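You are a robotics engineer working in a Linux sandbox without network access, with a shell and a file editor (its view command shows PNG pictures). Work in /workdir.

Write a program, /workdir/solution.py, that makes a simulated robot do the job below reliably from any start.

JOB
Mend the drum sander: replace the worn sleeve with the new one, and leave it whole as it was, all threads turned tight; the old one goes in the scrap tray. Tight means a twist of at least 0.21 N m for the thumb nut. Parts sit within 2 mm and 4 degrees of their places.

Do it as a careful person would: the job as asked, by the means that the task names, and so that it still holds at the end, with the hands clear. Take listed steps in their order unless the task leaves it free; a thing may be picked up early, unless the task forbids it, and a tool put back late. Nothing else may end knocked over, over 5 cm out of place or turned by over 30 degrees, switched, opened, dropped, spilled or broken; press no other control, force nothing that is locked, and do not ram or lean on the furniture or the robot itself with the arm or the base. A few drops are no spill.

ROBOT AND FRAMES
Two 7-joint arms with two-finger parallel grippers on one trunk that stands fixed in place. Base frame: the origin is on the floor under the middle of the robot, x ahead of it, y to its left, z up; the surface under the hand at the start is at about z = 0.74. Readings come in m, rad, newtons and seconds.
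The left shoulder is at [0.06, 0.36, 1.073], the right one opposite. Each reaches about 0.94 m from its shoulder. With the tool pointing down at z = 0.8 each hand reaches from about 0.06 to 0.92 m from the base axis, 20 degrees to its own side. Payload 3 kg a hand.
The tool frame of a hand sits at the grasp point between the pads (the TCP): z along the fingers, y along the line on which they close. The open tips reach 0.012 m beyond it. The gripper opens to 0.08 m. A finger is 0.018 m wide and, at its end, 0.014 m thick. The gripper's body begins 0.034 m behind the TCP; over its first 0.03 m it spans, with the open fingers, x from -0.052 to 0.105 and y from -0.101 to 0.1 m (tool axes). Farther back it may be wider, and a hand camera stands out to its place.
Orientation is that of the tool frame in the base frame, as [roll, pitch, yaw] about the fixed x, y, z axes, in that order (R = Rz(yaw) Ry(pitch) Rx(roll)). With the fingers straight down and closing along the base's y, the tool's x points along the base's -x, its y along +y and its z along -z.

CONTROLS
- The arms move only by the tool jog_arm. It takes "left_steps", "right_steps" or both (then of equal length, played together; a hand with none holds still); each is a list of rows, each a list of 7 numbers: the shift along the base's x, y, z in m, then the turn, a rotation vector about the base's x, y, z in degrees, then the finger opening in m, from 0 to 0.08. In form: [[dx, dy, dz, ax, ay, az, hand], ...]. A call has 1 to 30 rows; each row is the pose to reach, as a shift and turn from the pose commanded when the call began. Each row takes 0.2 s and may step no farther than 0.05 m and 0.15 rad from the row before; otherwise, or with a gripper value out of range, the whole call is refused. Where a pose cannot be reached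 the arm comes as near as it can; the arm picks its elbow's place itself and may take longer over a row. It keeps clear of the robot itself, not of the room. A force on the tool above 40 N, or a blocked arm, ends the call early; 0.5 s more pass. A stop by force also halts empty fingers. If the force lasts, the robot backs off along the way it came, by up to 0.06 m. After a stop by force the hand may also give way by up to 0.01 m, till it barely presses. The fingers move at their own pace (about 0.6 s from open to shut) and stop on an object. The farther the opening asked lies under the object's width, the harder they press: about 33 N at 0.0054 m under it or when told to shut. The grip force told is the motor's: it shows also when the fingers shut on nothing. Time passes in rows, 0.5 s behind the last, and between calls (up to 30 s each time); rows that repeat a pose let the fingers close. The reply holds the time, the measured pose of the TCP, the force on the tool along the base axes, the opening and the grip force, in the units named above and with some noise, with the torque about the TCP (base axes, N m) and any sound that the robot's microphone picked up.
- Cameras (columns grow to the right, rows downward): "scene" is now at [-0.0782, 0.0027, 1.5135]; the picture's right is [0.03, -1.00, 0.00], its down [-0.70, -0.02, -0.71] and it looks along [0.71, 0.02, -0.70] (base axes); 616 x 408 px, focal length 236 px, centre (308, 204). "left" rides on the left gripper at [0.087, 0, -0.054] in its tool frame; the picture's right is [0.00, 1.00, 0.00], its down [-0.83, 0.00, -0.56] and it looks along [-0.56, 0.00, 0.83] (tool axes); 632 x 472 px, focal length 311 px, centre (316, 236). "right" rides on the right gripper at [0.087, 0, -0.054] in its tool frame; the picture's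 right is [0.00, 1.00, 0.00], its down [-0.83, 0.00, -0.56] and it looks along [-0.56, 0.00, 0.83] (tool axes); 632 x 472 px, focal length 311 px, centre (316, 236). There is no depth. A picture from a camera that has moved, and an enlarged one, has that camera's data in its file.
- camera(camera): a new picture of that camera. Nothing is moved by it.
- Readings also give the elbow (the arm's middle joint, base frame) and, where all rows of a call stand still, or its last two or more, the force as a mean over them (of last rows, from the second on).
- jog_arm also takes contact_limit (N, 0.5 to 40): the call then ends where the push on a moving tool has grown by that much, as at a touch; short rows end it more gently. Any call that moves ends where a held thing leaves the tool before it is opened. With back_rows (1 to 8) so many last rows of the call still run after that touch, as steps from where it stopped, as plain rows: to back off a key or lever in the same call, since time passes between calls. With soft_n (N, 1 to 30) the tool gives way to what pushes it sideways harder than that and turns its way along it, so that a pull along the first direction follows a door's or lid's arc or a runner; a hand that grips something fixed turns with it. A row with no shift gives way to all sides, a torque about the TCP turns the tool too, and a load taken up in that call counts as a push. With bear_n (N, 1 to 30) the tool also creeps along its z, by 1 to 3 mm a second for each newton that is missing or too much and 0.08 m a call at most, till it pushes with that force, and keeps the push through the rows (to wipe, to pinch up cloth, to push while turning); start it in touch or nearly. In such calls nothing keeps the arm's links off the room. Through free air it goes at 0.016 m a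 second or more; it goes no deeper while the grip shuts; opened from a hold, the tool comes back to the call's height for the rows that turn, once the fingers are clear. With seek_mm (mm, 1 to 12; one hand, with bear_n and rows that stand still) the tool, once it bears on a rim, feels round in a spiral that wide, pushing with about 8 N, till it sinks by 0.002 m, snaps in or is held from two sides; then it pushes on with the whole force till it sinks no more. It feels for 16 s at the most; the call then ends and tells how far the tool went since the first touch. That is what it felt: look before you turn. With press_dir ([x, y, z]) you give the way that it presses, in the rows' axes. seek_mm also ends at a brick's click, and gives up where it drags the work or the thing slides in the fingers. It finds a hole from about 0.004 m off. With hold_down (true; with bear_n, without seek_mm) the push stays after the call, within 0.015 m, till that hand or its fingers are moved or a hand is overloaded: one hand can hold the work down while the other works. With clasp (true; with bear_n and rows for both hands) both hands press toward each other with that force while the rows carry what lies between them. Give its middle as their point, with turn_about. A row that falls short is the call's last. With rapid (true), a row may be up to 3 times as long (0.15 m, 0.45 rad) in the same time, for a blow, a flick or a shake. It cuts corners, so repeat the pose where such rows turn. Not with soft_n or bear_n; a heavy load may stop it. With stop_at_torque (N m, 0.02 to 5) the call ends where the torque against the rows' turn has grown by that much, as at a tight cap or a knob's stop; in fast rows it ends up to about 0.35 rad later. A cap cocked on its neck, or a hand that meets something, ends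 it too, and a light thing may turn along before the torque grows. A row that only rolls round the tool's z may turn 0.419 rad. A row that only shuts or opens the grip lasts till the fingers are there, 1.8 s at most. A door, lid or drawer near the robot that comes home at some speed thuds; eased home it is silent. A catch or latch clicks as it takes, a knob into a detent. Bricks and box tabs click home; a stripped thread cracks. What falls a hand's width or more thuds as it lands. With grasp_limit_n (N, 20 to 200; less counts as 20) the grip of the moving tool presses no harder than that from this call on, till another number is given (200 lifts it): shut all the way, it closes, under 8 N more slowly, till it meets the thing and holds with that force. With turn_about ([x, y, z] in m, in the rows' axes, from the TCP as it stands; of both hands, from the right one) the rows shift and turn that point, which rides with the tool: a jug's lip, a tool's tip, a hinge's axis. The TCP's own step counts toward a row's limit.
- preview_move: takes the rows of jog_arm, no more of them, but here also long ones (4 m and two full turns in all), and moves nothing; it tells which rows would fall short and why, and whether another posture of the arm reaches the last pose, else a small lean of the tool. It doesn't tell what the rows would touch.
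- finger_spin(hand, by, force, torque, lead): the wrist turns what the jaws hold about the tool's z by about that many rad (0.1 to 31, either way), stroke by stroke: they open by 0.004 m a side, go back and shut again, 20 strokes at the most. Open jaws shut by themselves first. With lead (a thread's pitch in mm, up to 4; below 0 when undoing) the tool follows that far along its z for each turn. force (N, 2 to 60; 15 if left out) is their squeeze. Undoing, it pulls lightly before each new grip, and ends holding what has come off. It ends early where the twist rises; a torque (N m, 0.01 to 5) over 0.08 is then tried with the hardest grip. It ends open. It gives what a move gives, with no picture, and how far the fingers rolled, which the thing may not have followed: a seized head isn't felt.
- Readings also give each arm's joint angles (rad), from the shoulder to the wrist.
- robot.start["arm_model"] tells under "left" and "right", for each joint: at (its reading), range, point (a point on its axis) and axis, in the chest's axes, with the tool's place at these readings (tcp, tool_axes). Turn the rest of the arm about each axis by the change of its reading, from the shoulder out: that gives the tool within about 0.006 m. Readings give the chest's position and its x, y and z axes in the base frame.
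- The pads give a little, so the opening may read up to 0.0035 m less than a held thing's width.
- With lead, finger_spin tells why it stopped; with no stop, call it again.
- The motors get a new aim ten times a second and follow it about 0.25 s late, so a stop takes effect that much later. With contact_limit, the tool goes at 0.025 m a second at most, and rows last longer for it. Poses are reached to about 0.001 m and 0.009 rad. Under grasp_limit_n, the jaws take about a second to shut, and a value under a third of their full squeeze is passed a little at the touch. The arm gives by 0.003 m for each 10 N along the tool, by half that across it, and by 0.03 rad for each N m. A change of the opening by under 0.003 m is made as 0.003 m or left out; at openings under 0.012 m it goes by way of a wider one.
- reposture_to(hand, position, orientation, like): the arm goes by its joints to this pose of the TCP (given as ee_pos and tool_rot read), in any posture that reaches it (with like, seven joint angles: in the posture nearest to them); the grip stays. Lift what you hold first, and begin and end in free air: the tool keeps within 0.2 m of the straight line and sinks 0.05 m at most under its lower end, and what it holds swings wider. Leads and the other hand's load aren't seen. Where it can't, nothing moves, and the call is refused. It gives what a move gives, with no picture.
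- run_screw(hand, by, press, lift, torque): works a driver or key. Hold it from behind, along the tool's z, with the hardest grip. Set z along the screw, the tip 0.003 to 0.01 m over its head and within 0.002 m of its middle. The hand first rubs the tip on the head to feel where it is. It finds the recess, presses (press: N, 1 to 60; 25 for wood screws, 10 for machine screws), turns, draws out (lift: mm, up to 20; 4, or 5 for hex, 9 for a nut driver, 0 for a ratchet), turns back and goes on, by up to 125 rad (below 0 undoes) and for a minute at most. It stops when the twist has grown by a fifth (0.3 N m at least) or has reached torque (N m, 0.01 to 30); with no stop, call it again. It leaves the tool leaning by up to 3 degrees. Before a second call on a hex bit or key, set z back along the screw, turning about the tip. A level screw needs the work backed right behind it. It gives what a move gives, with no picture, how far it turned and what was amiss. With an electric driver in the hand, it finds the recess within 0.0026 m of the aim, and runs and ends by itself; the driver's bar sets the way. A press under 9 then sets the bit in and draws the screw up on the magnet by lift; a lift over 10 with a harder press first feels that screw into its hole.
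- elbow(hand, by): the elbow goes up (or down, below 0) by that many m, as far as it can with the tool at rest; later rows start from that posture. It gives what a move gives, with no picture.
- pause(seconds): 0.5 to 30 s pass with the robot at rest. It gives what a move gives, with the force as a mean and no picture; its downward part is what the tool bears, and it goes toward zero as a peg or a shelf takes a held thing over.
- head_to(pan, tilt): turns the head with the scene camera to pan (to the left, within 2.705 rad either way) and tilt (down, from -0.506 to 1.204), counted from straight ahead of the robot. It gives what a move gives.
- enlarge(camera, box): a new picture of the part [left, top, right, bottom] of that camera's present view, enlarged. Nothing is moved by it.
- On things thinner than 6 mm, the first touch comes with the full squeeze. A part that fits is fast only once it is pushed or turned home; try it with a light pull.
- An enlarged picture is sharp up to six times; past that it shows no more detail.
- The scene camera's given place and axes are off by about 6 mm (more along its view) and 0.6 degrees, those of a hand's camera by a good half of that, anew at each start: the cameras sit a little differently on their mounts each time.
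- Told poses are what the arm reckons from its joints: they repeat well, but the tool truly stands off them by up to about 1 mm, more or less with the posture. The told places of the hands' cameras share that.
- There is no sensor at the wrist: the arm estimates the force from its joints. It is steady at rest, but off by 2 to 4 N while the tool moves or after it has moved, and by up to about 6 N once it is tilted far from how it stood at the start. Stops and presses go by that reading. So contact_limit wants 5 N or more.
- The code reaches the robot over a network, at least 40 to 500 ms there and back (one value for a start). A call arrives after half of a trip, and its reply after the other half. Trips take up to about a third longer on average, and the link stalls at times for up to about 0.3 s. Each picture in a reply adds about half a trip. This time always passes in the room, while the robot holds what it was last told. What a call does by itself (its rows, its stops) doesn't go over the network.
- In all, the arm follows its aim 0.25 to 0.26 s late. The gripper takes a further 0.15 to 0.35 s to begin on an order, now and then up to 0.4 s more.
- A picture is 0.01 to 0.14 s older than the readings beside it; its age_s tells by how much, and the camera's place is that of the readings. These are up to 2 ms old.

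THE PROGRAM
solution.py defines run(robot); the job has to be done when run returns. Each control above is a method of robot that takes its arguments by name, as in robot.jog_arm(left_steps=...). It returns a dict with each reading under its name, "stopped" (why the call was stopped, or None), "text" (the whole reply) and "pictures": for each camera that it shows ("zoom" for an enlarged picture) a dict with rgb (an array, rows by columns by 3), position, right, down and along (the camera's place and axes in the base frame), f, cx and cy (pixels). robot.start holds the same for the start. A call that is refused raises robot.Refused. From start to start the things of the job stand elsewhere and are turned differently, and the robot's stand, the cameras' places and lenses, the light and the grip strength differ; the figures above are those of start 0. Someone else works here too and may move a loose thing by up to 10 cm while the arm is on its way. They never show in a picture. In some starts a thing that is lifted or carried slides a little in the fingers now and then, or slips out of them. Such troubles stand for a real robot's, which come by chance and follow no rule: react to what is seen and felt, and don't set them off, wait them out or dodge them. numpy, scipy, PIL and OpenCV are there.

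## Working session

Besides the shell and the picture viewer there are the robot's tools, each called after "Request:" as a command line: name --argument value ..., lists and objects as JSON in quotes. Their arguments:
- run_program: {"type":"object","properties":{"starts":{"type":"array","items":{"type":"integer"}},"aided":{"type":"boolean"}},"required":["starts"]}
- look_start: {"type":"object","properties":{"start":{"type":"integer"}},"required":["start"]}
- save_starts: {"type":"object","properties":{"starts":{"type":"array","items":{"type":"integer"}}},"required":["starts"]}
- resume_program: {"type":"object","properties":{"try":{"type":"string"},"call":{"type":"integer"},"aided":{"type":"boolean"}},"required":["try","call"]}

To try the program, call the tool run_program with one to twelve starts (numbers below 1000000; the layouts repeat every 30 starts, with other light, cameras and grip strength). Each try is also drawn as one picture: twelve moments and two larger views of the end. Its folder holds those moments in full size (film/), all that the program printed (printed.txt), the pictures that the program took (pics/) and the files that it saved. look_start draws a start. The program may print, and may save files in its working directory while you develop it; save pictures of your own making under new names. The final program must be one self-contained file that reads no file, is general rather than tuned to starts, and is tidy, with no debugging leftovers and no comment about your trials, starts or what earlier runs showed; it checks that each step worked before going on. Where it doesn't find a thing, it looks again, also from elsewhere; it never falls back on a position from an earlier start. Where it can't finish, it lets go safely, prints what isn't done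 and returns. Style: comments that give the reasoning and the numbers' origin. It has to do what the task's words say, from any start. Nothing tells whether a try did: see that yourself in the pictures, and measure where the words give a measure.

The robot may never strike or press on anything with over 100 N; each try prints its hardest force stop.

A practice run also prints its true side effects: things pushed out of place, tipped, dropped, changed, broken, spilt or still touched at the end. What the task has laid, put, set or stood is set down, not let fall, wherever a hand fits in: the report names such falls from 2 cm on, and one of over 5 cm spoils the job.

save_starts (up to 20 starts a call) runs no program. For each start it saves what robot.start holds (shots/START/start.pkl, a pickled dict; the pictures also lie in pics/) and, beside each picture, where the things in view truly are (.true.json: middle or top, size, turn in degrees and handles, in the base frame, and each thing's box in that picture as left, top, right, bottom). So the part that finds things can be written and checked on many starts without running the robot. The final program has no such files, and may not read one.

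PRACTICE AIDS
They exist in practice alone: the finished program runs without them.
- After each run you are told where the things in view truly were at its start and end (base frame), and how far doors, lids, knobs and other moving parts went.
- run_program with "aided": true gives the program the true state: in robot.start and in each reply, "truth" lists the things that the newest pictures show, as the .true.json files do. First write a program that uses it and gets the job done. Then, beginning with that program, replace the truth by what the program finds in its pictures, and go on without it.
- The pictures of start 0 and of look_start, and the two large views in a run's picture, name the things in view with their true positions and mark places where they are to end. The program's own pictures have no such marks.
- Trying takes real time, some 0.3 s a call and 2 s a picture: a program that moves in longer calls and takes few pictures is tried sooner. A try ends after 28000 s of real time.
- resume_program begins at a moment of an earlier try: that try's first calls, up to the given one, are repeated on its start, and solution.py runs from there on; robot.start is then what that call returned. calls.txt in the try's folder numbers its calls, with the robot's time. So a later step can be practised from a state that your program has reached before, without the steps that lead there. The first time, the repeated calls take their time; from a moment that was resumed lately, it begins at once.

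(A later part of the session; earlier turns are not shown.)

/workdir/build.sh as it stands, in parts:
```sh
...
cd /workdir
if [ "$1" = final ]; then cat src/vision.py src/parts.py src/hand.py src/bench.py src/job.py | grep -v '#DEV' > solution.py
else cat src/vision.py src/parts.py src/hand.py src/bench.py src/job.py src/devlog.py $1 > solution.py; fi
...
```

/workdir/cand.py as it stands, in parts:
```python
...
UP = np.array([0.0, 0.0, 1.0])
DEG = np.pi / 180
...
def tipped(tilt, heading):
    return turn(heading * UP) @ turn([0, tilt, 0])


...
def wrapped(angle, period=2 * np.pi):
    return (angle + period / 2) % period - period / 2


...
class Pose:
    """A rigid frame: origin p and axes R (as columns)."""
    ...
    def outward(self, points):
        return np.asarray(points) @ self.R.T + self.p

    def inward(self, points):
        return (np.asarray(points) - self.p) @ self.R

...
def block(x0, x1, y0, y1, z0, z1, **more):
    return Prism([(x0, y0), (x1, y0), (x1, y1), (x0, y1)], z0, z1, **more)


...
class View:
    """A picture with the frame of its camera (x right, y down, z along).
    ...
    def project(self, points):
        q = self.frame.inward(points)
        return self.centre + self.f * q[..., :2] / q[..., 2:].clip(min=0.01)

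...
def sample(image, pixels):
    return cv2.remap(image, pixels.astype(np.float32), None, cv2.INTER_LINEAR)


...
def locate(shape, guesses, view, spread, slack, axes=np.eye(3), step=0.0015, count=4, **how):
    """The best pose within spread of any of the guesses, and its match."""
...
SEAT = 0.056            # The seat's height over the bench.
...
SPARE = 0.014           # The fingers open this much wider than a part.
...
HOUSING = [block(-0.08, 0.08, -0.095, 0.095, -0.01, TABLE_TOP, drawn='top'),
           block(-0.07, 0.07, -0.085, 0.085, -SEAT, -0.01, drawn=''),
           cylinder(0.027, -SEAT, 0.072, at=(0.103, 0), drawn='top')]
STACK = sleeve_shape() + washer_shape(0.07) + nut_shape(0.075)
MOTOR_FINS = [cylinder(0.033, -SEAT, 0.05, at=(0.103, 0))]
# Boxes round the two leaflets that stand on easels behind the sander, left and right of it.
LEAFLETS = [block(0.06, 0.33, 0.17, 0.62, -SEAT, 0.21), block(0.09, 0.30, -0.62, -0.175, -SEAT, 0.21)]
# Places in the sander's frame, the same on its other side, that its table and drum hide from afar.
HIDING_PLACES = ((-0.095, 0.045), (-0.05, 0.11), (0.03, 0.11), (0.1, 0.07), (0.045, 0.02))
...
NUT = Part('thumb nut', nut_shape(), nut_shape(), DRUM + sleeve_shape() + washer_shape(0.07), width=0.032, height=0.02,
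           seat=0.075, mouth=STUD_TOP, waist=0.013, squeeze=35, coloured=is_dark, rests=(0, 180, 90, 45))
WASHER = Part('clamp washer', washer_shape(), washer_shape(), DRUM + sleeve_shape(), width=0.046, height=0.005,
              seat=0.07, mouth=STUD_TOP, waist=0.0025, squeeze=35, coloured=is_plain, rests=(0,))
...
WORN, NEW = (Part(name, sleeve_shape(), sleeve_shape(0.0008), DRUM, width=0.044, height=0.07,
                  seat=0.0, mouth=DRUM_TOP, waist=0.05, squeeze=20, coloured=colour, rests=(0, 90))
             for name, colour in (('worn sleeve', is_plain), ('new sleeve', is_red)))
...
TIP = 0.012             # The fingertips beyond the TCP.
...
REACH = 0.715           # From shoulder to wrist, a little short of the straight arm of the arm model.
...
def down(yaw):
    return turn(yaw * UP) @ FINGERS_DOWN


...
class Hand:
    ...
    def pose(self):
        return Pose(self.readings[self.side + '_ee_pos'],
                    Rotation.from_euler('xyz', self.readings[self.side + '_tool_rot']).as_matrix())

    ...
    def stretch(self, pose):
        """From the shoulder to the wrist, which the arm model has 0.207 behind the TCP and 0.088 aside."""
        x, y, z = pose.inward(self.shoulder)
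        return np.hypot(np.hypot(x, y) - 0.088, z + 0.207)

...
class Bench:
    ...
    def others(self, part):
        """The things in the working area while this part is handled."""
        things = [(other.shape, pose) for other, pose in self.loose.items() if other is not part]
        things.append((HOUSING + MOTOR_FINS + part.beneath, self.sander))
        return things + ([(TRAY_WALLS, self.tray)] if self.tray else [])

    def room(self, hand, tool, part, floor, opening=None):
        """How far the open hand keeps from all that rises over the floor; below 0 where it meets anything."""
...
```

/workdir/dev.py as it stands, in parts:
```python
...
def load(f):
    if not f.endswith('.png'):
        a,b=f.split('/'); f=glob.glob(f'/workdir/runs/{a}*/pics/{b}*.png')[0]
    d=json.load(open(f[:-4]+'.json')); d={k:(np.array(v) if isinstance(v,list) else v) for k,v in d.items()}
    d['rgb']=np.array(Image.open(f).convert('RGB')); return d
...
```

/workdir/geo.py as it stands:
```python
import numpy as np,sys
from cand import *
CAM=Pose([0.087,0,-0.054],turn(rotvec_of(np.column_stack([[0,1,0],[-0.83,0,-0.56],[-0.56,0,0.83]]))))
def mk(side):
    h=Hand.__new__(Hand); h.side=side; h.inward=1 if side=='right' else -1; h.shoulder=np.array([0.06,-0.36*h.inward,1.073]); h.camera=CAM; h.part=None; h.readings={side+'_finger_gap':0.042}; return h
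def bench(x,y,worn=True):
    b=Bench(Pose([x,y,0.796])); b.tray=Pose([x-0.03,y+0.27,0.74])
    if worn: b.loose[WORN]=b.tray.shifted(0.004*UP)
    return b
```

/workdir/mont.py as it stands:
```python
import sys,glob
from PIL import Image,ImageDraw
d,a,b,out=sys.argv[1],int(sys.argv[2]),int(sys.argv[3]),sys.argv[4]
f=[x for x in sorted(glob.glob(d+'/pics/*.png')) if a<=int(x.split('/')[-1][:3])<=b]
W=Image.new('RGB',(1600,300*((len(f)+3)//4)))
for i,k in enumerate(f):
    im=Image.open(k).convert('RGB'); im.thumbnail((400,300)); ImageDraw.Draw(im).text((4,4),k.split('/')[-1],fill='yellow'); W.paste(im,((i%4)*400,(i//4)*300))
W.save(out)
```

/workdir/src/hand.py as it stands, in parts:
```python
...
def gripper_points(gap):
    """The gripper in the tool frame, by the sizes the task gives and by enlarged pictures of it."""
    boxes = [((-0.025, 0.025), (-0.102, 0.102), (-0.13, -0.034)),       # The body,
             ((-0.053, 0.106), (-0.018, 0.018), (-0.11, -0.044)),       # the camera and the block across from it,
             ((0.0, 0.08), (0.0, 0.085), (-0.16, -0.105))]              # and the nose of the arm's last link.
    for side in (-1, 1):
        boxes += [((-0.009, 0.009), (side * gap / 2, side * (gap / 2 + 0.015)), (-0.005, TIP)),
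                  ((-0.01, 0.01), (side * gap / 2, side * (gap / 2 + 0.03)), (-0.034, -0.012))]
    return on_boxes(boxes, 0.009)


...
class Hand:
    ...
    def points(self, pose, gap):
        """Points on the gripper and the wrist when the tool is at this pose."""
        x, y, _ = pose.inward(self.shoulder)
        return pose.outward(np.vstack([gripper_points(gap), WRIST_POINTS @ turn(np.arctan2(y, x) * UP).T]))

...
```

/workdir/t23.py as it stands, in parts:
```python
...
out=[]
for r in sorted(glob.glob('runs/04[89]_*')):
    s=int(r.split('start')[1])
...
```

```bash
cd /workdir && ls shots | tr '\n' ' '; ls shots/0/pics; python - <<'EOF'
import json,glob,numpy as np
for s in range(30):
    T={}
    for f in glob.glob(f'shots/{s}/pics/*.true.json'):
        d=json.load(open(f)); d=d if isinstance(d,list) else d.get('things',d)
        for t in d: T.setdefault(t['name'],{}).update(t)
    if s==0: [print(k,v) for k,v in T.items()]
    ref=next((np.array(T[k]['centre']) for k in ('thumb nut','clamp washer','worn sleeve') if k in T and 'centre' in T[k]),None)
    if ref is None: print(s,'-'); continue
    print(s,ref[:2],*[(k[:6],(np.array(T[k]['centre'])-ref)[:2].round(3).tolist(),T[k].get('turn',T[k].get('yaw'))) for k in ('sander leaflet','mailer leaflet','scrap tray','new sleeve') if k in T and 'centre' in T[k]])
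EOF
```

```text
0 1 10 11 12 13 14 15 16 17 18 19 2 20 21 22 23 24 25 26 27 28 29 3 4 5 6 7 8 9 000_left.json
000_left.png
000_left.true.json
000_right.json
000_right.png
000_right.true.json
000_scene.json
000_scene.png
000_scene.true.json
new sleeve {'name': 'new sleeve', 'centre': [0.597, -0.259, 0.775], 'size': [0.044, 0.044, 0.07], 'yaw': 171.0, 'tilt': 0, 'foot_top_z': [0.74, 0.81], 'box': [359, 72, 410, 127]}
clamp washer {'name': 'clamp washer', 'centre': [0.65, -0.005, 0.868], 'size': [0.046, 0.046, 0.005], 'yaw': -90.0, 'tilt': 0, 'foot_top_z': [0.866, 0.871], 'box': [14, 181, 66, 222]}
thumb nut {'name': 'thumb nut', 'centre': [0.65, -0.005, 0.881], 'size': [0.032, 0.032, 0.02], 'yaw': -90.0, 'tilt': 0, 'foot_top_z': [0.871, 0.891], 'box': [6, 192, 51, 226]}
worn sleeve {'name': 'worn sleeve', 'centre': [0.65, -0.005, 0.831], 'size': [0.044, 0.044, 0.07], 'yaw': -90.0, 'tilt': 0, 'foot_top_z': [0.796, 0.866], 'box': [29, 158, 102, 213]}
scrap tray {'name': 'scrap tray', 'top': [0.62, 0.265, 0.744], 'size': [0.13, 0.11, 0.03], 'yaw': -90.0, 'centre': [0.62, 0.265, 0.755], 'tilt': 0, 'foot_top_z': [0.74, 0.77], 'box': [242, 93, 354, 184]}
mailer leaflet {'name': 'mailer leaflet', 'centre': [0.833, -0.395, 0.873], 'size': [0.42, 0.193, 0.265], 'yaw': 90.0, 'tilt': 0, 'foot_top_z': [0.74, 1.005], 'box': [0, 213, 68, 327]}
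sander leaflet {'name': 'sander leaflet', 'centre': [0.84, 0.393, 0.873], 'size': [0.42, 0.193, 0.265], 'yaw': -92.0, 'tilt': 0, 'foot_top_z': [0.74, 1.005], 'box': [222, 214, 584, 453]}
0 [ 0.65  -0.005] ('sander', [0.19, 0.398], -92.0) ('mailer', [0.183, -0.39], 90.0) ('scrap ', [-0.03, 0.27], -90.0) ('new sl', [-0.053, -0.254], 171.0)
1 [ 0.65  -0.005] ('mailer', [0.183, -0.39], 90.0) ('scrap ', [-0.03, 0.27], -90.0) ('new sl', [-0.145, -0.285], -58.0)
2 [0.7   0.045] ('mailer', [0.183, -0.39], 90.0) ('scrap ', [-0.03, 0.27], -90.0) ('new sl', [-0.131, -0.246], -37.0)
3 [ 0.7   -0.055] ('scrap ', [-0.03, 0.27], -90.0) ('new sl', [-0.098, -0.173], -164.0)
4 [ 0.7   -0.055] ('scrap ', [-0.03, 0.27], -90.0) ('new sl', [-0.108, -0.147], 72.0)
5 [0.65  0.045] ('mailer', [0.183, -0.39], 90.0) ('scrap ', [-0.03, 0.27], -90.0) ('new sl', [-0.136, -0.203], -62.0)
6 [ 0.65  -0.055] ('sander', [0.181, 0.394], -89.0) ('scrap ', [-0.03, 0.27], -90.0) ('new sl', [-0.162, -0.167], -91.0)
7 [ 0.7   -0.105] ('scrap ', [-0.03, 0.27], -90.0) ('new sl', [-0.126, -0.263], 0.0)
8 [ 0.7   -0.055] ('scrap ', [-0.03, 0.27], -90.0) ('new sl', [-0.073, -0.144], -141.0)
9 [ 0.7   -0.005] ('sander', [0.154, 0.394], -93.0) ('scrap ', [-0.03, 0.27], -90.0) ('new sl', [-0.168, -0.204], -63.0)
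10 [ 0.7   -0.005] ('mailer', [0.183, -0.39], 90.0) ('scrap ', [-0.03, 0.27], -90.0) ('new sl', [-0.015, -0.165], 104.0)
11 [ 0.7   -0.055] ('scrap ', [-0.03, 0.27], -90.0) ('new sl', [-0.077, -0.191], 64.0)
12 [ 0.7   -0.005] ('sander', [0.147, 0.4], -91.0) ('mailer', [0.183, -0.39], 90.0) ('scrap ', [-0.03, 0.27], -90.0) ('new sl', [-0.14, -0.083], 134.0)
13 [ 0.7   -0.055] ('scrap ', [-0.03, 0.27], -90.0) ('new sl', [-0.059, -0.184], 168.0)
14 [ 0.7   -0.055] ('sander', [0.189, 0.381], -79.0) ('scrap ', [-0.03, 0.27], -90.0) ('new sl', [-0.132, -0.211], -27.0)
15 [ 0.65  -0.005] ('scrap ', [-0.03, 0.27], -90.0) ('new sl', [-0.17, -0.152], -105.0)
16 [ 0.7   -0.055] ('scrap ', [-0.03, 0.27], -90.0) ('new sl', [-0.071, -0.25], -34.0)
17 [ 0.7   -0.055] ('sander', [0.215, 0.39], -95.0) ('scrap ', [-0.03, 0.27], -90.0) ('new sl', [-0.078, -0.257], 127.0)
18 [0.7   0.045] ('scrap ', [-0.03, 0.27], -90.0) ('new sl', [-0.173, -0.069], 73.0)
19 [ 0.65  -0.055] ('sander', [0.172, 0.396], -93.0) ('scrap ', [-0.03, 0.27], -90.0) ('new sl', [0.023, -0.191], 110.0)
20 [ 0.65  -0.005] ('sander', [0.16, 0.396], -93.0) ('mailer', [0.183, -0.39], 90.0) ('scrap ', [-0.03, 0.27], -90.0) ('new sl', [0.013, -0.183], -46.0)
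21 [0.7   0.095] ('scrap ', [-0.03, 0.27], -90.0) ('new sl', [-0.052, -0.241], -92.0)
22 [ 0.65  -0.105] ('sander', [0.174, 0.399], -89.0) ('scrap ', [-0.03, 0.27], -90.0) ('new sl', [-0.158, -0.095], 95.0)
23 [ 0.65  -0.055] ('sander', [0.161, 0.383], -85.0) ('mailer', [0.183, -0.39], 90.0) ('scrap ', [-0.03, 0.27], -90.0) ('new sl', [-0.094, -0.161], 176.0)
24 [ 0.65  -0.005] ('sander', [0.19, 0.383], -88.0) ('scrap ', [-0.03, 0.27], -90.0) ('new sl', [-0.133, -0.224], 123.0)
25 [ 0.7   -0.055] ('scrap ', [-0.03, 0.27], -90.0) ('new sl', [-0.169, -0.138], 16.0)
26 [ 0.7   -0.055] ('sander', [0.208, 0.384], -84.0) ('scrap ', [-0.03, 0.27], -90.0) ('new sl', [-0.1, -0.146], -101.0)
27 [ 0.7   -0.055] ('scrap ', [-0.03, 0.27], -90.0) ('new sl', [-0.062, -0.162], 136.0)
28 [ 0.7   -0.055] ('sander', [0.155, 0.397], -92.0) ('scrap ', [-0.03, 0.27], -90.0) ('new sl', [-0.115, -0.142], -82.0)
29 [0.7   0.045] ('sander', [0.163, 0.394], -94.0) ('scrap ', [-0.03, 0.27], -90.0) ('new sl', [-0.031, -0.245], 14.0)
```

```bash
cd /workdir && python - <<'EOF'
import pickle
s=pickle.load(open('shots/0/start.pkl','rb'))
for side in ('left','right'):
    m=s['arm_model'][side]
    js=m['joints'] if isinstance(m,dict) and 'joints' in m else m
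    print(side,[ (j['at'],j['range']) for j in js] if isinstance(js,list) else js)
EOF
cat > t35.py <<'EOF'
from geo import *
import cand
part={'w':WASHER,'n':NUT,'s':NEW}[sys.argv[1]]
b=bench(float(sys.argv[2]),float(sys.argv[3])); H=[mk('left'),mk('right')]
def ok(h,pose,leans,offsets,lo,hi):
    floor=pose.p[2]
    for lean,(out,side,lift),swing,about in product(np.radians(leans),offsets,range(0,360,15),(0,np.pi)):
        heading=swing*DEG; R=tipped(lean,heading)@down(about)
        yaw = 60 + wrapped(h.inward * (heading + about) / DEG - 60, 360)
        if not lo-1<yaw<hi+1: continue
        place=pose.outward(part.waist*UP)-0.003*R[:,2]
        place[2] = max(place[2], floor + 0.0005 + TIP * np.cos(lean) + 0.009 * np.sin(lean)) + lift
        tool = Pose(place + out * tipped(0, heading)[:, 0]+side*R[:,1], R)
        if h.stretch(tool)>REACH: continue
        if all(b.room(h, tool * Pose(-back * UP), part, floor, part.width+SPARE+2*abs(side))>0.002 for back in (0, 0.04)): return True
    return False
base=[(0,0,0),(0,0,0.006),(0.008,0,0)] if part is NUT else [(0,0,0)]
L=(0,10,20,30,40,45)
tiers=[('.',L,base,-75,195),('y',L,base,-90,-90),('o',L,[(0.006,0,0),(-0.006,0,0)],-90,195),('l',(5,15,25,35),base,-90,195)]
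for x in np.arange(0.07,-0.075,-0.01):
    row=''
    for y in [0.38,0.37,0.36,9]+list(np.arange(0.18,0.105,-0.01))+[9]+list(np.arange(-0.11,-0.195,-0.01)):
        if y==9: row+='#'; continue
        p=Pose(b.sander.p+[x,y,-SEAT]); hs=H if p.p[1]>0 else H[::-1]
        row+=next((c for c,*a in tiers if any(ok(h,p,*a) for h in hs)),'X')
    print('%5.2f'%x,row,flush=True)
EOF
(timeout 560 python t35.py w 0.7 0.095 > /tmp/a.txt &  timeout 560 python t35.py w 0.7 -0.055 > /tmp/b.txt & wait); paste /tmp/{a,b}.txt
```

```text
left {'at': [0.08884, -0.08587, 0.05184, 2.07048, 0.00454, 1.15698, 0.1391], 'range': [[-2.86234, 2.86234], [-1.72788, 1.72788], [-2.86234, 2.86234], [0.10472, 3.03687], [-2.86234, 2.86234], [-0.57596, 3.12414], [-3.64774, 2.07694]], 'point': [[0.06, 0.36, 0.0], [0.06, 0.36, 0.0], [0.033, 0.3624, 0.3148], [0.1144, 0.3509, 0.3219], [0.4954, 0.2973, 0.243], [0.4954, 0.2973, 0.243], [0.5825, 0.2852, 0.136]], 'axis': [[0.0, 0.0, -1.0], [0.0887, 0.9961, 0.0], [0.0854, -0.0076, -0.9963], [0.14, 0.9901, 0.0044], [-0.9068, 0.1264, 0.4022], [0.1382, 0.9904, 0.0003], [0.0001, -0.0003, 1.0]], 'slides': [False, False, False, False, False, False, False], 'tcp': [0.5825, 0.2852, 0.036], 'tool_axes': [[-1.0, -0.0005, 0.0001], [-0.0005, 1.0, 0.0003], [-0.0001, 0.0003, -1.0]]}
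right {'at': [0.04241, 0.00314, 0.00209, 1.99788, 0.00227, 1.14092, 0.04817], 'range': [[-2.86234, 2.86234], [-1.72788, 1.72788], [-2.86234, 2.86234], [0.10472, 3.03687], [-2.86234, 2.86234], [-0.57596, 3.12414], [-3.64774, 2.07694]], 'point': [[0.06, -0.36, 0.0], [0.06, -0.36, 0.0], [0.061, -0.36, 0.316], [0.1434, -0.3563, 0.3157], [0.5264, -0.3392, 0.2306], [0.5264, -0.3392, 0.2306], [0.6143, -0.3351, 0.1236]], 'axis': [[0.0, 0.0, 1.0], [-0.0424, 0.9991, 0.0], [0.0031, 0.0001, 1.0], [-0.0446, 0.999, 0.0], [0.908, 0.0405, -0.417], [-0.0437, 0.999, 0.002], [-0.0004, 0.002, -1.0]], 'slides': [False, False, False, False, False, False, False], 'tcp': [0.6143, -0.3349, 0.0236], 'tool_axes': [[-1.0, 0.0044, 0.0004], [0.0044, 1.0, 0.002], [-0.0004, 0.002, -1.0]]}
 0.07 XXX#XXXXXXXX#XXXXXXXXX	 0.07 XXX#XXXXXXXX#XXXXXXXXX
 0.06 XXX#XXXXXXXX#XXXXXXXXX	 0.06 XXX#XXXXXXXX#XXXXXXXXX
 0.05 XXX#XXXXXXXX#XXoXXXXXX	 0.05 XXX#XXXXXXXX#XXXXXXXXX
 0.04 XXX#XXXXXXXX#Xo..XXX..	 0.04 XXX#XXXXXXXX#XXXXXXXXo
 0.03 XXX#XXXXXXXX#Xo.......	 0.03 XXX#XXXXXXXX#XXoXXX...
 0.02 XXX#XXXXXXXX#oo.......	 0.02 XXX#XXXXoXXX#XXoXXX...
 0.01 XXX#XXXXXXXX#oo.......	 0.01 XXX#XXXooXXX#oo.......
 0.00 XXX#XXXXXXXX#oo.......	 0.00 XXX#XXX..oXX#oo.......
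-0.01 XXX#XXXXXXXX#o........	-0.01 XXX#XX...oXX#o........
-0.02 oXX#Xo..yoXX#.........	-0.02 oXX#Xo...oXX#.........
-0.03 ooX#Xo....oX#.........	-0.03 ooX#Xo....oX#.........
-0.04 ..o#......oX#.........	-0.04 ..o#........#.........
-0.05 ...#.......y#.........	-0.05 ...#........#.........
-0.06 ...#.......y#.........	-0.06 ...#........#.........
-0.07 ...#........#.........	-0.07 ...#........#.........
```

```bash
cd /workdir && python - <<'EOF'
s=open('src/hand.py').read()
old=s[s.index('    boxes = [((-0.025, 0.025)'):s.index('    for side in (-1, 1):\n        boxes +=')]
new='''    boxes = [((-0.025, 0.025), (-0.102, 0.102), (-0.105, -0.034)),      # The body,
             ((-0.053, 0.106), (-0.018, 0.018), (-0.105, -0.044)),      # the camera and the block across from it,
             ((-0.04, 0.04), (-0.102, 0.102), (-0.15, -0.105))]         # and the arm's last link with its plug.
'''
open('src/hand.py','w').write(s.replace(old,new))
EOF
cat src/{vision,parts,hand,bench,job}.py | grep -v '#DEV' > cand.py
cat > t32.py <<'EOF'
from geo import *
part={'w':WASHER,'n':NUT,'s':NEW}[sys.argv[1]]
sx,sy,x,y=map(float,sys.argv[2:6])
b=bench(sx,sy); p=Pose([sx+x,sy+y,0.74])
for side in ('left','right'):
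  h=mk(side); res=[]
  for swing,lean,about in product(range(0,360,15),np.radians((0,5,10,15,20,30,40,45)),(0,np.pi)):
    if lean==0 and about: continue
    R=tipped(lean,swing*DEG)@down(about); place=p.outward(part.waist*UP)-0.003*R[:,2]; place[2]=max(place[2],0.74+0.0005+TIP*np.cos(lean)+0.009*np.sin(lean))
    tool=Pose(place,R); yaw=60+wrapped(h.inward*(swing*DEG+about)/DEG-60,360)
    if h.stretch(tool)>REACH: continue
    pts=np.vstack([h.points(tool*Pose(-k*UP),part.width+SPARE) for k in (0,0.04)]); worst=(0.02,'')
    if pts[:,2].min()<0.739: continue
    for i,(shape,pose) in enumerate(b.others(part)+[(LEAFLETS,b.sander)]):
        for j,s in enumerate(shape):
            q=pose.inward(pts); d=(q@s.normals.T-s.limits).max(1)
            if d.min()<worst[0]: worst=(d.min(),f'{["worn","sander","tray","leaf"][i]}{j} at {tool.inward(pts[d.argmin()]).round(3)}')
    res.append((round(worst[0],4),swing,round(lean/DEG),round(yaw),round(h.stretch(tool),3),worst[1]))
  print(side,x,y); [print('  ',*r) for r in sorted(res,reverse=True)[:5]+[r for r in res if r[2]==0 and r[3] in (-90,-75,75,90,105)]]
EOF
for xy in "-0.049 0.139" "-0.01 0.14" "-0.03 0.11" "0.02 0.12"; do python t32.py w 0.7 0.095 $xy; done
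```

```text
left -0.049 0.139
   0.0094 105 10 -105 0.515 leaf0 at [ 0.031 -0.102 -0.145]
   0.0093 105 15 -105 0.51 leaf0 at [ 0.04  -0.102 -0.128]
   0.0089 105 5 75 0.521 sander0 at [-0.044 -0.018 -0.044]
   0.0089 105 5 -105 0.521 sander0 at [ 0.044 -0.011 -0.044]
   0.0078 105 10 75 0.515 tray0 at [ 0.106 -0.011 -0.044]
   -0.0005 75 0 -75 0.529 sander0 at [ 0.025 -0.102 -0.034]
   0.0045 90 0 -90 0.529 sander0 at [ 0.044 -0.018 -0.044]
   -0.0005 255 0 105 0.529 sander0 at [-0.025  0.084 -0.034]
   0.0029 270 0 90 0.529 worn0 at [ 0.106  0.018 -0.061]
   0.0045 285 0 75 0.529 sander0 at [-0.053 -0.018 -0.044]
right -0.049 0.139
   -0.0021 165 45 165 0.713 sander1 at [ 0.01   0.06  -0.012]
   -0.0052 240 15 60 0.714 sander1 at [ 0.025 -0.102 -0.034]
   -0.0052 240 15 -120 0.714 sander1 at [-0.025  0.067 -0.034]
   -0.0052 225 15 225 0.713 sander1 at [-0.025  0.058 -0.034]
   -0.0052 225 15 45 0.713 sander1 at [ 0.025 -0.102 -0.034]
left -0.01 0.14
   -0.0011 255 5 105 0.565 leaf0 at [ 0.066  0.059 -0.11 ]
   -0.0011 240 5 120 0.561 sander0 at [-0.     0.093 -0.034]
   -0.0015 255 0 105 0.566 leaf0 at [ 0.069  0.056 -0.229]
   -0.0015 240 0 120 0.566 leaf0 at [ 0.081  0.036 -0.229]
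   -0.0015 75 0 -75 0.566 leaf0 at [-0.069 -0.056 -0.229]
   -0.0015 75 0 -75 0.566 leaf0 at [-0.069 -0.056 -0.229]
   -0.01 90 0 -90 0.566 leaf0 at [-0.04  -0.102 -0.15 ]
   -0.0015 255 0 105 0.566 leaf0 at [ 0.069  0.056 -0.229]
   -0.01 270 0 90 0.566 leaf0 at [ 0.04   0.084 -0.15 ]
   -0.0205 285 0 75 0.566 leaf0 at [ 0.025  0.102 -0.105]
right -0.01 0.14
   -0.0137 210 30 210 0.711 sander1 at [-0.025  0.058 -0.034]
   -0.0137 210 30 30 0.711 sander1 at [ 0.025 -0.102 -0.034]
   -0.0141 240 30 -120 0.712 sander1 at [-0.053  0.018 -0.044]
   -0.018 225 30 225 0.709 sander9 at [-0.04   0.102 -0.112]
   -0.018 225 30 45 0.709 sander9 at [ 0.04  -0.102 -0.112]
left -0.03 0.11
   0.0004 105 40 -105 0.517 leaf0 at [ 0.008 -0.102 -0.061]
   0.0004 105 30 -105 0.521 leaf0 at [ 0.04  -0.102 -0.135]
   0.0004 105 20 -105 0.528 leaf0 at [-0.017 -0.102 -0.052]
   -0.0004 105 15 75 0.533 sander0 at [-0.017 -0.049 -0.034]
   -0.0004 105 15 -105 0.533 sander0 at [ 0.017  0.04  -0.034]
   -0.003 75 0 -75 0.553 sander0 at [ 0.009 -0.037 -0.037]
   -0.0094 90 0 -90 0.553 sander9 at [ 0.106 -0.018 -0.096]
   -0.003 255 0 105 0.553 sander0 at [-0.009  0.037 -0.037]
   -0.0005 270 0 90 0.553 sander0 at [-0.025 -0.049 -0.034]
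   -0.003 285 0 75 0.553 sander0 at [-0.009 -0.037 -0.037]
right -0.03 0.11
   -0.0073 255 15 -105 0.713 sander1 at [-0.01   0.06  -0.027]
   -0.0079 270 20 -90 0.713 sander1 at [-0.053 -0.018 -0.044]
   -0.0094 255 20 -105 0.703 sander1 at [-0.01   0.06  -0.027]
   -0.0165 255 15 75 0.713 sander1 at [ 0.106 -0.018 -0.044]
   -0.0167 240 15 60 0.708 sander1 at [ 0.01  -0.06  -0.012]
left 0.02 0.12
   0.0005 270 5 90 0.602 sander0 at [-0.053 -0.018 -0.044]
   -0.0025 270 10 90 0.607 sander0 at [-0.044 -0.018 -0.044]
   -0.0028 270 15 90 0.612 sander1 at [-0.053 -0.018 -0.044]
   -0.003 285 10 75 0.615 sander1 at [-0.025 -0.093 -0.034]
   -0.003 255 10 105 0.598 sander1 at [-0.025  0.031 -0.034]
   -0.007 75 0 -75 0.599 sander9 at [ 0.106 -0.011 -0.105]
   -0.0079 90 0 -90 0.599 sander9 at [ 0.106  0.018 -0.105]
   -0.0058 255 0 105 0.599 leaf0 at [ 0.067  0.033 -0.229]
   -0.0058 270 0 90 0.599 leaf0 at [ 0.056  0.049 -0.229]
   -0.015 285 0 75 0.599 leaf0 at [ 0.04   0.102 -0.15 ]
right 0.02 0.12
   -0.0221 225 40 225 0.707 sander1 at [-0.01   0.06  -0.019]
   -0.0225 210 40 210 0.708 sander1 at [-0.003  0.06  -0.012]
```

```bash
cd /workdir && ls runs/*/states.txt | wc -l; python - <<'EOF'
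import glob,numpy as np,collections
seen={}
for f in sorted(glob.glob('runs/04[0-9]*/states.txt')+glob.glob('runs/05*/states.txt')):
    first={}; last={}; moves=[]
    for l in open(f):
        st=eval(l,{'np':np}); s=np.array(st['sander'][0])
        for k,v in st['loose'].items():
            p=(np.array(v[0])-s)[:2]
            if k in ('thumb nut','clamp washer'): first.setdefault(k,p.round(3).tolist())
    n=int(f.split('start')[1].split('/')[0])
    if len(first)==2: seen[n%30]=(f.split('/')[1],first)
for k in sorted(seen): print(k,*seen[k])
EOF
grep -l "no longer where" runs/*/printed.txt
```

```text
60
2 041_start122 {'thumb nut': [-0.125, 0.155], 'clamp washer': [-0.126, -0.155]}
6 042_start126 {'thumb nut': [0.001, -0.21], 'clamp washer': [-0.03, -0.315]}
runs/012_start8/printed.txt
runs/017_start0/printed.txt
runs/029_start10/printed.txt
runs/030_start17/printed.txt
runs/033_start15/printed.txt
runs/033_start25/printed.txt
runs/033_start27/printed.txt
runs/037_start124/printed.txt
runs/037_start125/printed.txt
runs/043_start218/printed.txt
runs/043_start223/printed.txt
runs/046_start326/printed.txt
runs/048_start330/printed.txt
runs/048_start334/printed.txt
runs/049_start428/printed.txt
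runs/049_start429/printed.txt
runs/049_start430/printed.txt
runs/049_start433/printed.txt
runs/049_start434/printed.txt
runs/050_start517/printed.txt
runs/051_start606/printed.txt
runs/051_start621/printed.txt
runs/051_start627/printed.txt
```

```bash
cd /workdir && ls runs/051_start621/pics | head -40; python mont.py runs/051_start621 0 12 /tmp/m.png
```

```text
000_left.json
000_left.png
000_right.json
000_right.png
000_scene.json
000_scene.png
001_left.json
001_left.png
002_right.json
002_right.png
007_scene.json
007_scene.png
008_zoom.json
008_zoom.png
011_right.json
011_right.png
013_zoom.json
013_zoom.png
017_zoom.json
017_zoom.png
020_zoom.json
020_zoom.png
022_zoom.json
022_zoom.png
033_left.json
033_left.png
036_zoom.json
036_zoom.png
040_zoom.json
040_zoom.png
043_zoom.json
043_zoom.png
045_zoom.json
045_zoom.png
052_zoom.json
052_zoom.png
055_zoom.json
055_zoom.png
062_zoom.json
062_zoom.png
```

View /tmp/m.png

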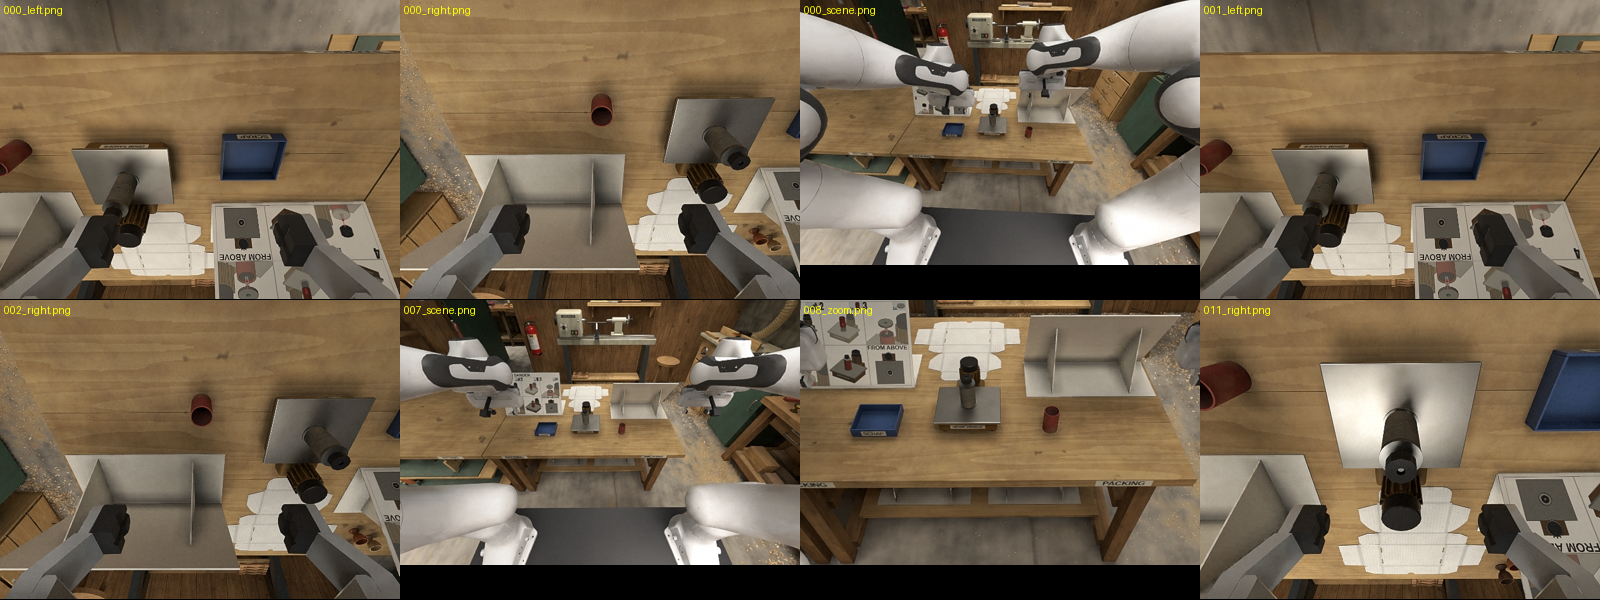

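```bash
cd /workdir && cat > t36.py <<'EOF'
import json
from cand import *
from PIL import Image
def load(f):
    d=json.load(open(f+'.json')); d['rgb']=np.array(Image.open(f+'.png').convert('RGB')); return View(d),d['rgb']
S=Pose([0.7,0.095,0.74]); ims=[]
for n in ('002_right','008_zoom'):
    v,im=load('runs/051_start621/pics/'+n); im=cv2.resize(im,None,fx=1.5,fy=1.5,interpolation=cv2.INTER_CUBIC)
    def line(a,b,c=(0,255,0)):
        px=(v.project(S.outward([a,b]))*1.5).round().astype(int); cv2.line(im,tuple(map(int,px[0])),tuple(map(int,px[1])),c,1)
    for y in (-0.18,-0.6):
        line([0.087,y,0],[0.28,y,0]); line([0.28,y,0],[0.125,y,0.265])
    line([0.087,-0.18,0],[0.087,-0.6,0]); line([0.125,-0.18,0.265],[0.125,-0.6,0.265])
    for y in (-0.264,-0.516):
        line([0.1,y,0],[0.28,y,0],(255,0,0)); line([0.1,y,0],[0.16,y,0.2],(255,0,0))
    ims.append(cv2.copyMakeBorder(im,0,710-im.shape[0],0,0,cv2.BORDER_CONSTANT))
cv2.imwrite('/tmp/m.png',np.hstack(ims)[...,::-1])
EOF
python t36.py
```

```text
(no output)
```

View /tmp/m.png

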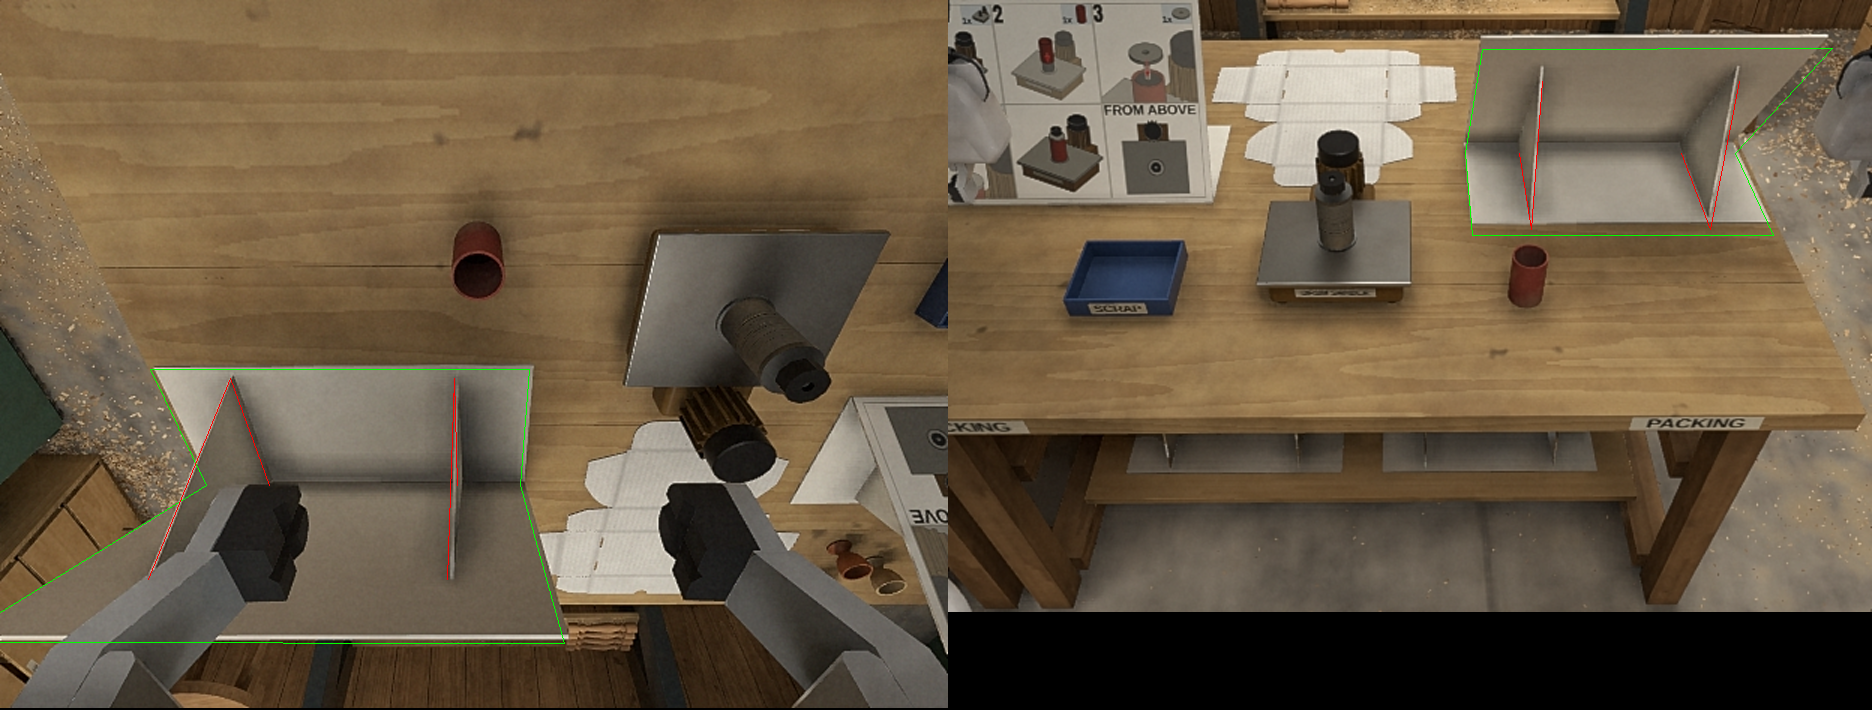

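```bash
cd /workdir && cat > t37.py <<'EOF'
import json,glob
from cand import *
from PIL import Image
def load(f):
    d=json.load(open(f+'.json')); d['rgb']=np.array(Image.open(f+'.png').convert('RGB')); return View(d),d['rgb']
by={}
for r in sorted(glob.glob('runs/04[89]_*')+glob.glob('runs/05[01]_*')):
    z=sorted(glob.glob(r+'/pics/*_zoom.png'))
    if z: by[int(r.split('start')[1])%30]=z[0][:-4]
print(sorted(by))
ims=[]
for k in sorted(by):
    v,im=load(by[k])
    middle=np.array([0.68,0,0.796])
    pose,m=locate(HOUSING+STACK,[Pose(middle)],v,[0.1,0.15,0],[0.02,0.02,0.001,1e-3,1e-3,0.1],step=0.006)
    X,Y=np.meshgrid(np.arange(0.2,-0.03,-0.001),np.arange(0.42,0.1,-0.001),indexing='ij')
    P=np.dstack([X+pose.p[0],Y+pose.p[1],0*X+0.74])
    o=np.ascontiguousarray(sample(im,v.project(P)))
    cv2.rectangle(o,(-1,-1),(250,155),(0,255,0),1); cv2.putText(o,str(k),(270,220),0,0.7,(255,255,0),2)
    ims.append(o)
while len(ims)%6: ims.append(0*ims[0])
cv2.imwrite('/tmp/m.png',np.vstack([np.hstack(ims[i:i+6]) for i in range(0,len(ims),6)])[...,::-1])
EOF
python t37.py
```

```text
[0, 1, 2, 3, 4, 5, 6, 7, 8, 9, 10, 11, 12, 13, 14, 15, 16, 17, 18, 19, 20, 21, 22, 23, 24, 25, 26, 27, 28, 29]
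```

View /tmp/m.png

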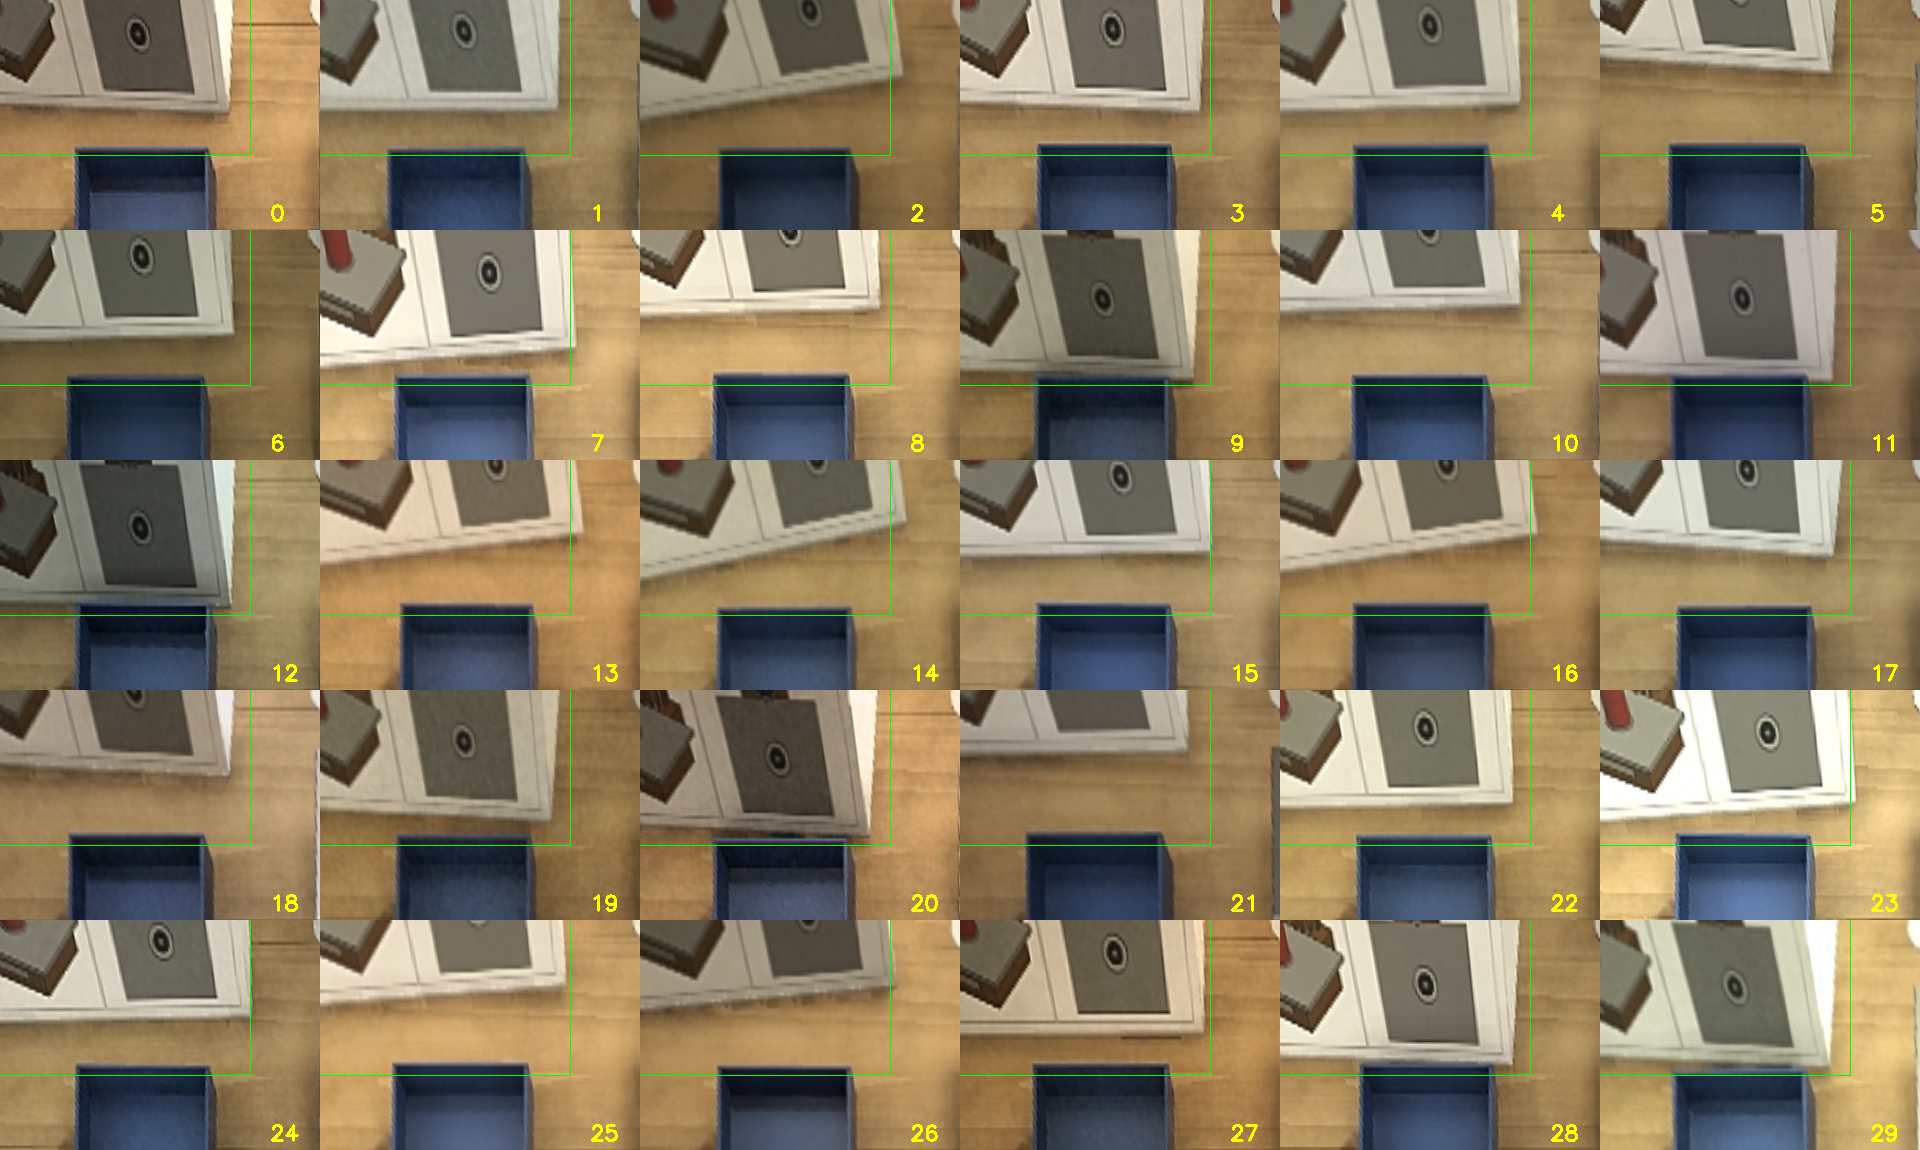

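```bash
cd /workdir && python - <<'EOF'
s=open('src/parts.py').read()
old=s[s.index('# Boxes round the two leaflets'):s.index('# Places in the sander')]
new='''# Boxes round the two leaflets that lean on easels behind the sander: the left one's lower and upper
# part, and the right one's struts and board.
LEAFLETS = [block(0.06, 0.33, 0.17, 0.62, -SEAT, 0.055), block(0.11, 0.33, 0.16, 0.62, -SEAT, 0.21),
            block(0.1, 0.3, -0.53, -0.255, -SEAT, 0.15), block(0.12, 0.3, -0.62, -0.175, -SEAT, 0.21)]
'''
open('src/parts.py','w').write(s.replace(old,new))
EOF
cat src/{vision,parts,hand,bench,job}.py | grep -v '#DEV' > cand.py
sed -i 's/np.arange(0.07,-0.075,-0.01)/np.arange(0.09,-0.065,-0.01)/' t35.py
(timeout 560 python t35.py w 0.7 0.095 > /tmp/a.txt &  timeout 560 python t35.py w 0.7 -0.055 > /tmp/b.txt & wait); paste /tmp/{a,b}.txt
```

```text
 0.09 XXX#XXXXXXXX#XXXXXXXXo	 0.09 XXX#XXXXXXXX#XXXXXXXXo
 0.08 XXX#XXXXXXXX#XXXXXXXXo	 0.08 XXX#XXXXXXXX#XXXXXXXXo
 0.07 XXX#XXXXXXXX#XooXXX.o.	 0.07 XXX#XXXXXXXX#XXXXXXXo.
 0.06 XXX#XXXXXXXX#XooXX....	 0.06 XXX#XXXXXXXX#XXoXXX...
 0.05 XXX#XXXXXXXX#Xo.oX....	 0.05 XXX#XXXXXXXX#XXoXX....
 0.04 XXX#XXXXXXXX#Xo..o....	 0.04 XXX#XXXXXXXX#Xo.......
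 0.03 XXX#XXXXXXXX#Xo.......	 0.03 XXX#XXXXXXXX#Xo.......
 0.02 XXX#XXXX.XXX#X........	 0.02 XXX#XXXX.XXX#X........
 0.01 XXX#X..XXXXX#.........	 0.01 XXX#X..XXXXX#.........
 0.00 XXX#o..X..oX#.........	 0.00 XXX#o..X..oX#.........
-0.01 XXX#o.....oX#.........	-0.01 XXX#o.....oX#.........
-0.02 oXX#o...y.oX#.........	-0.02 oXX#o.....oX#.........
-0.03 ooX#......oX#.........	-0.03 ooX#......oX#.........
-0.04 ..o#......oX#.........	-0.04 ..o#........#.........
-0.05 ...#.......y#.........	-0.05 ...#........#.........
-0.06 ...#........#.........	-0.06 ...#........#.........
```

```bash
cd /workdir && (timeout 570 python t35.py n 0.7 -0.055 > /tmp/a.txt &  timeout 570 python t35.py s 0.7 -0.055 > /tmp/b.txt & wait); paste /tmp/{a,b}.txt
```

```text
 0.09 XXX#XXXXXXXX#.XXXXXXXo	 0.09 XXX#XXXXXXoX#.........
 0.08 XXX#XXXXXXXX#.X..XXXXo	 0.08 XXX#XXXXX..o#.........
 0.07 XXX#XXXXXXX.#.X.lXXX..	 0.07 XXX#XXX.yo..#.........
 0.06 XXX#XXXXXXXX#....XX...	 0.06 XXX#ool.....#.........
 0.05 XXX#XXXXXXXy#.........	 0.05 XXX#o.......#.........
 0.04 XXX#XXXXXXXX#.........	 0.04 ...#........#.........
 0.03 XXX#XXXXX.X.#.........	 0.03 ...#........#.........
 0.02 XXX#XXXl..X.#.........	 0.02 ...#........#.........
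 0.01 XXX#......l.#.........	 0.01 ...#........#.........
 0.00 .XX#........#.........	 0.00 ...#........#.........
-0.01 .XX#........#.........	-0.01 ...#........#.........
-0.02 ..X#........#.........	-0.02 ...#........#.........
-0.03 ...#........#.........	-0.03 ...#........#.........
-0.04 ...#........#.........	-0.04 ...#........#.........
-0.05 ...#........#.........	-0.05 ...#........#.........
-0.06 ...#........#.........	-0.06 ...#........#.........
```

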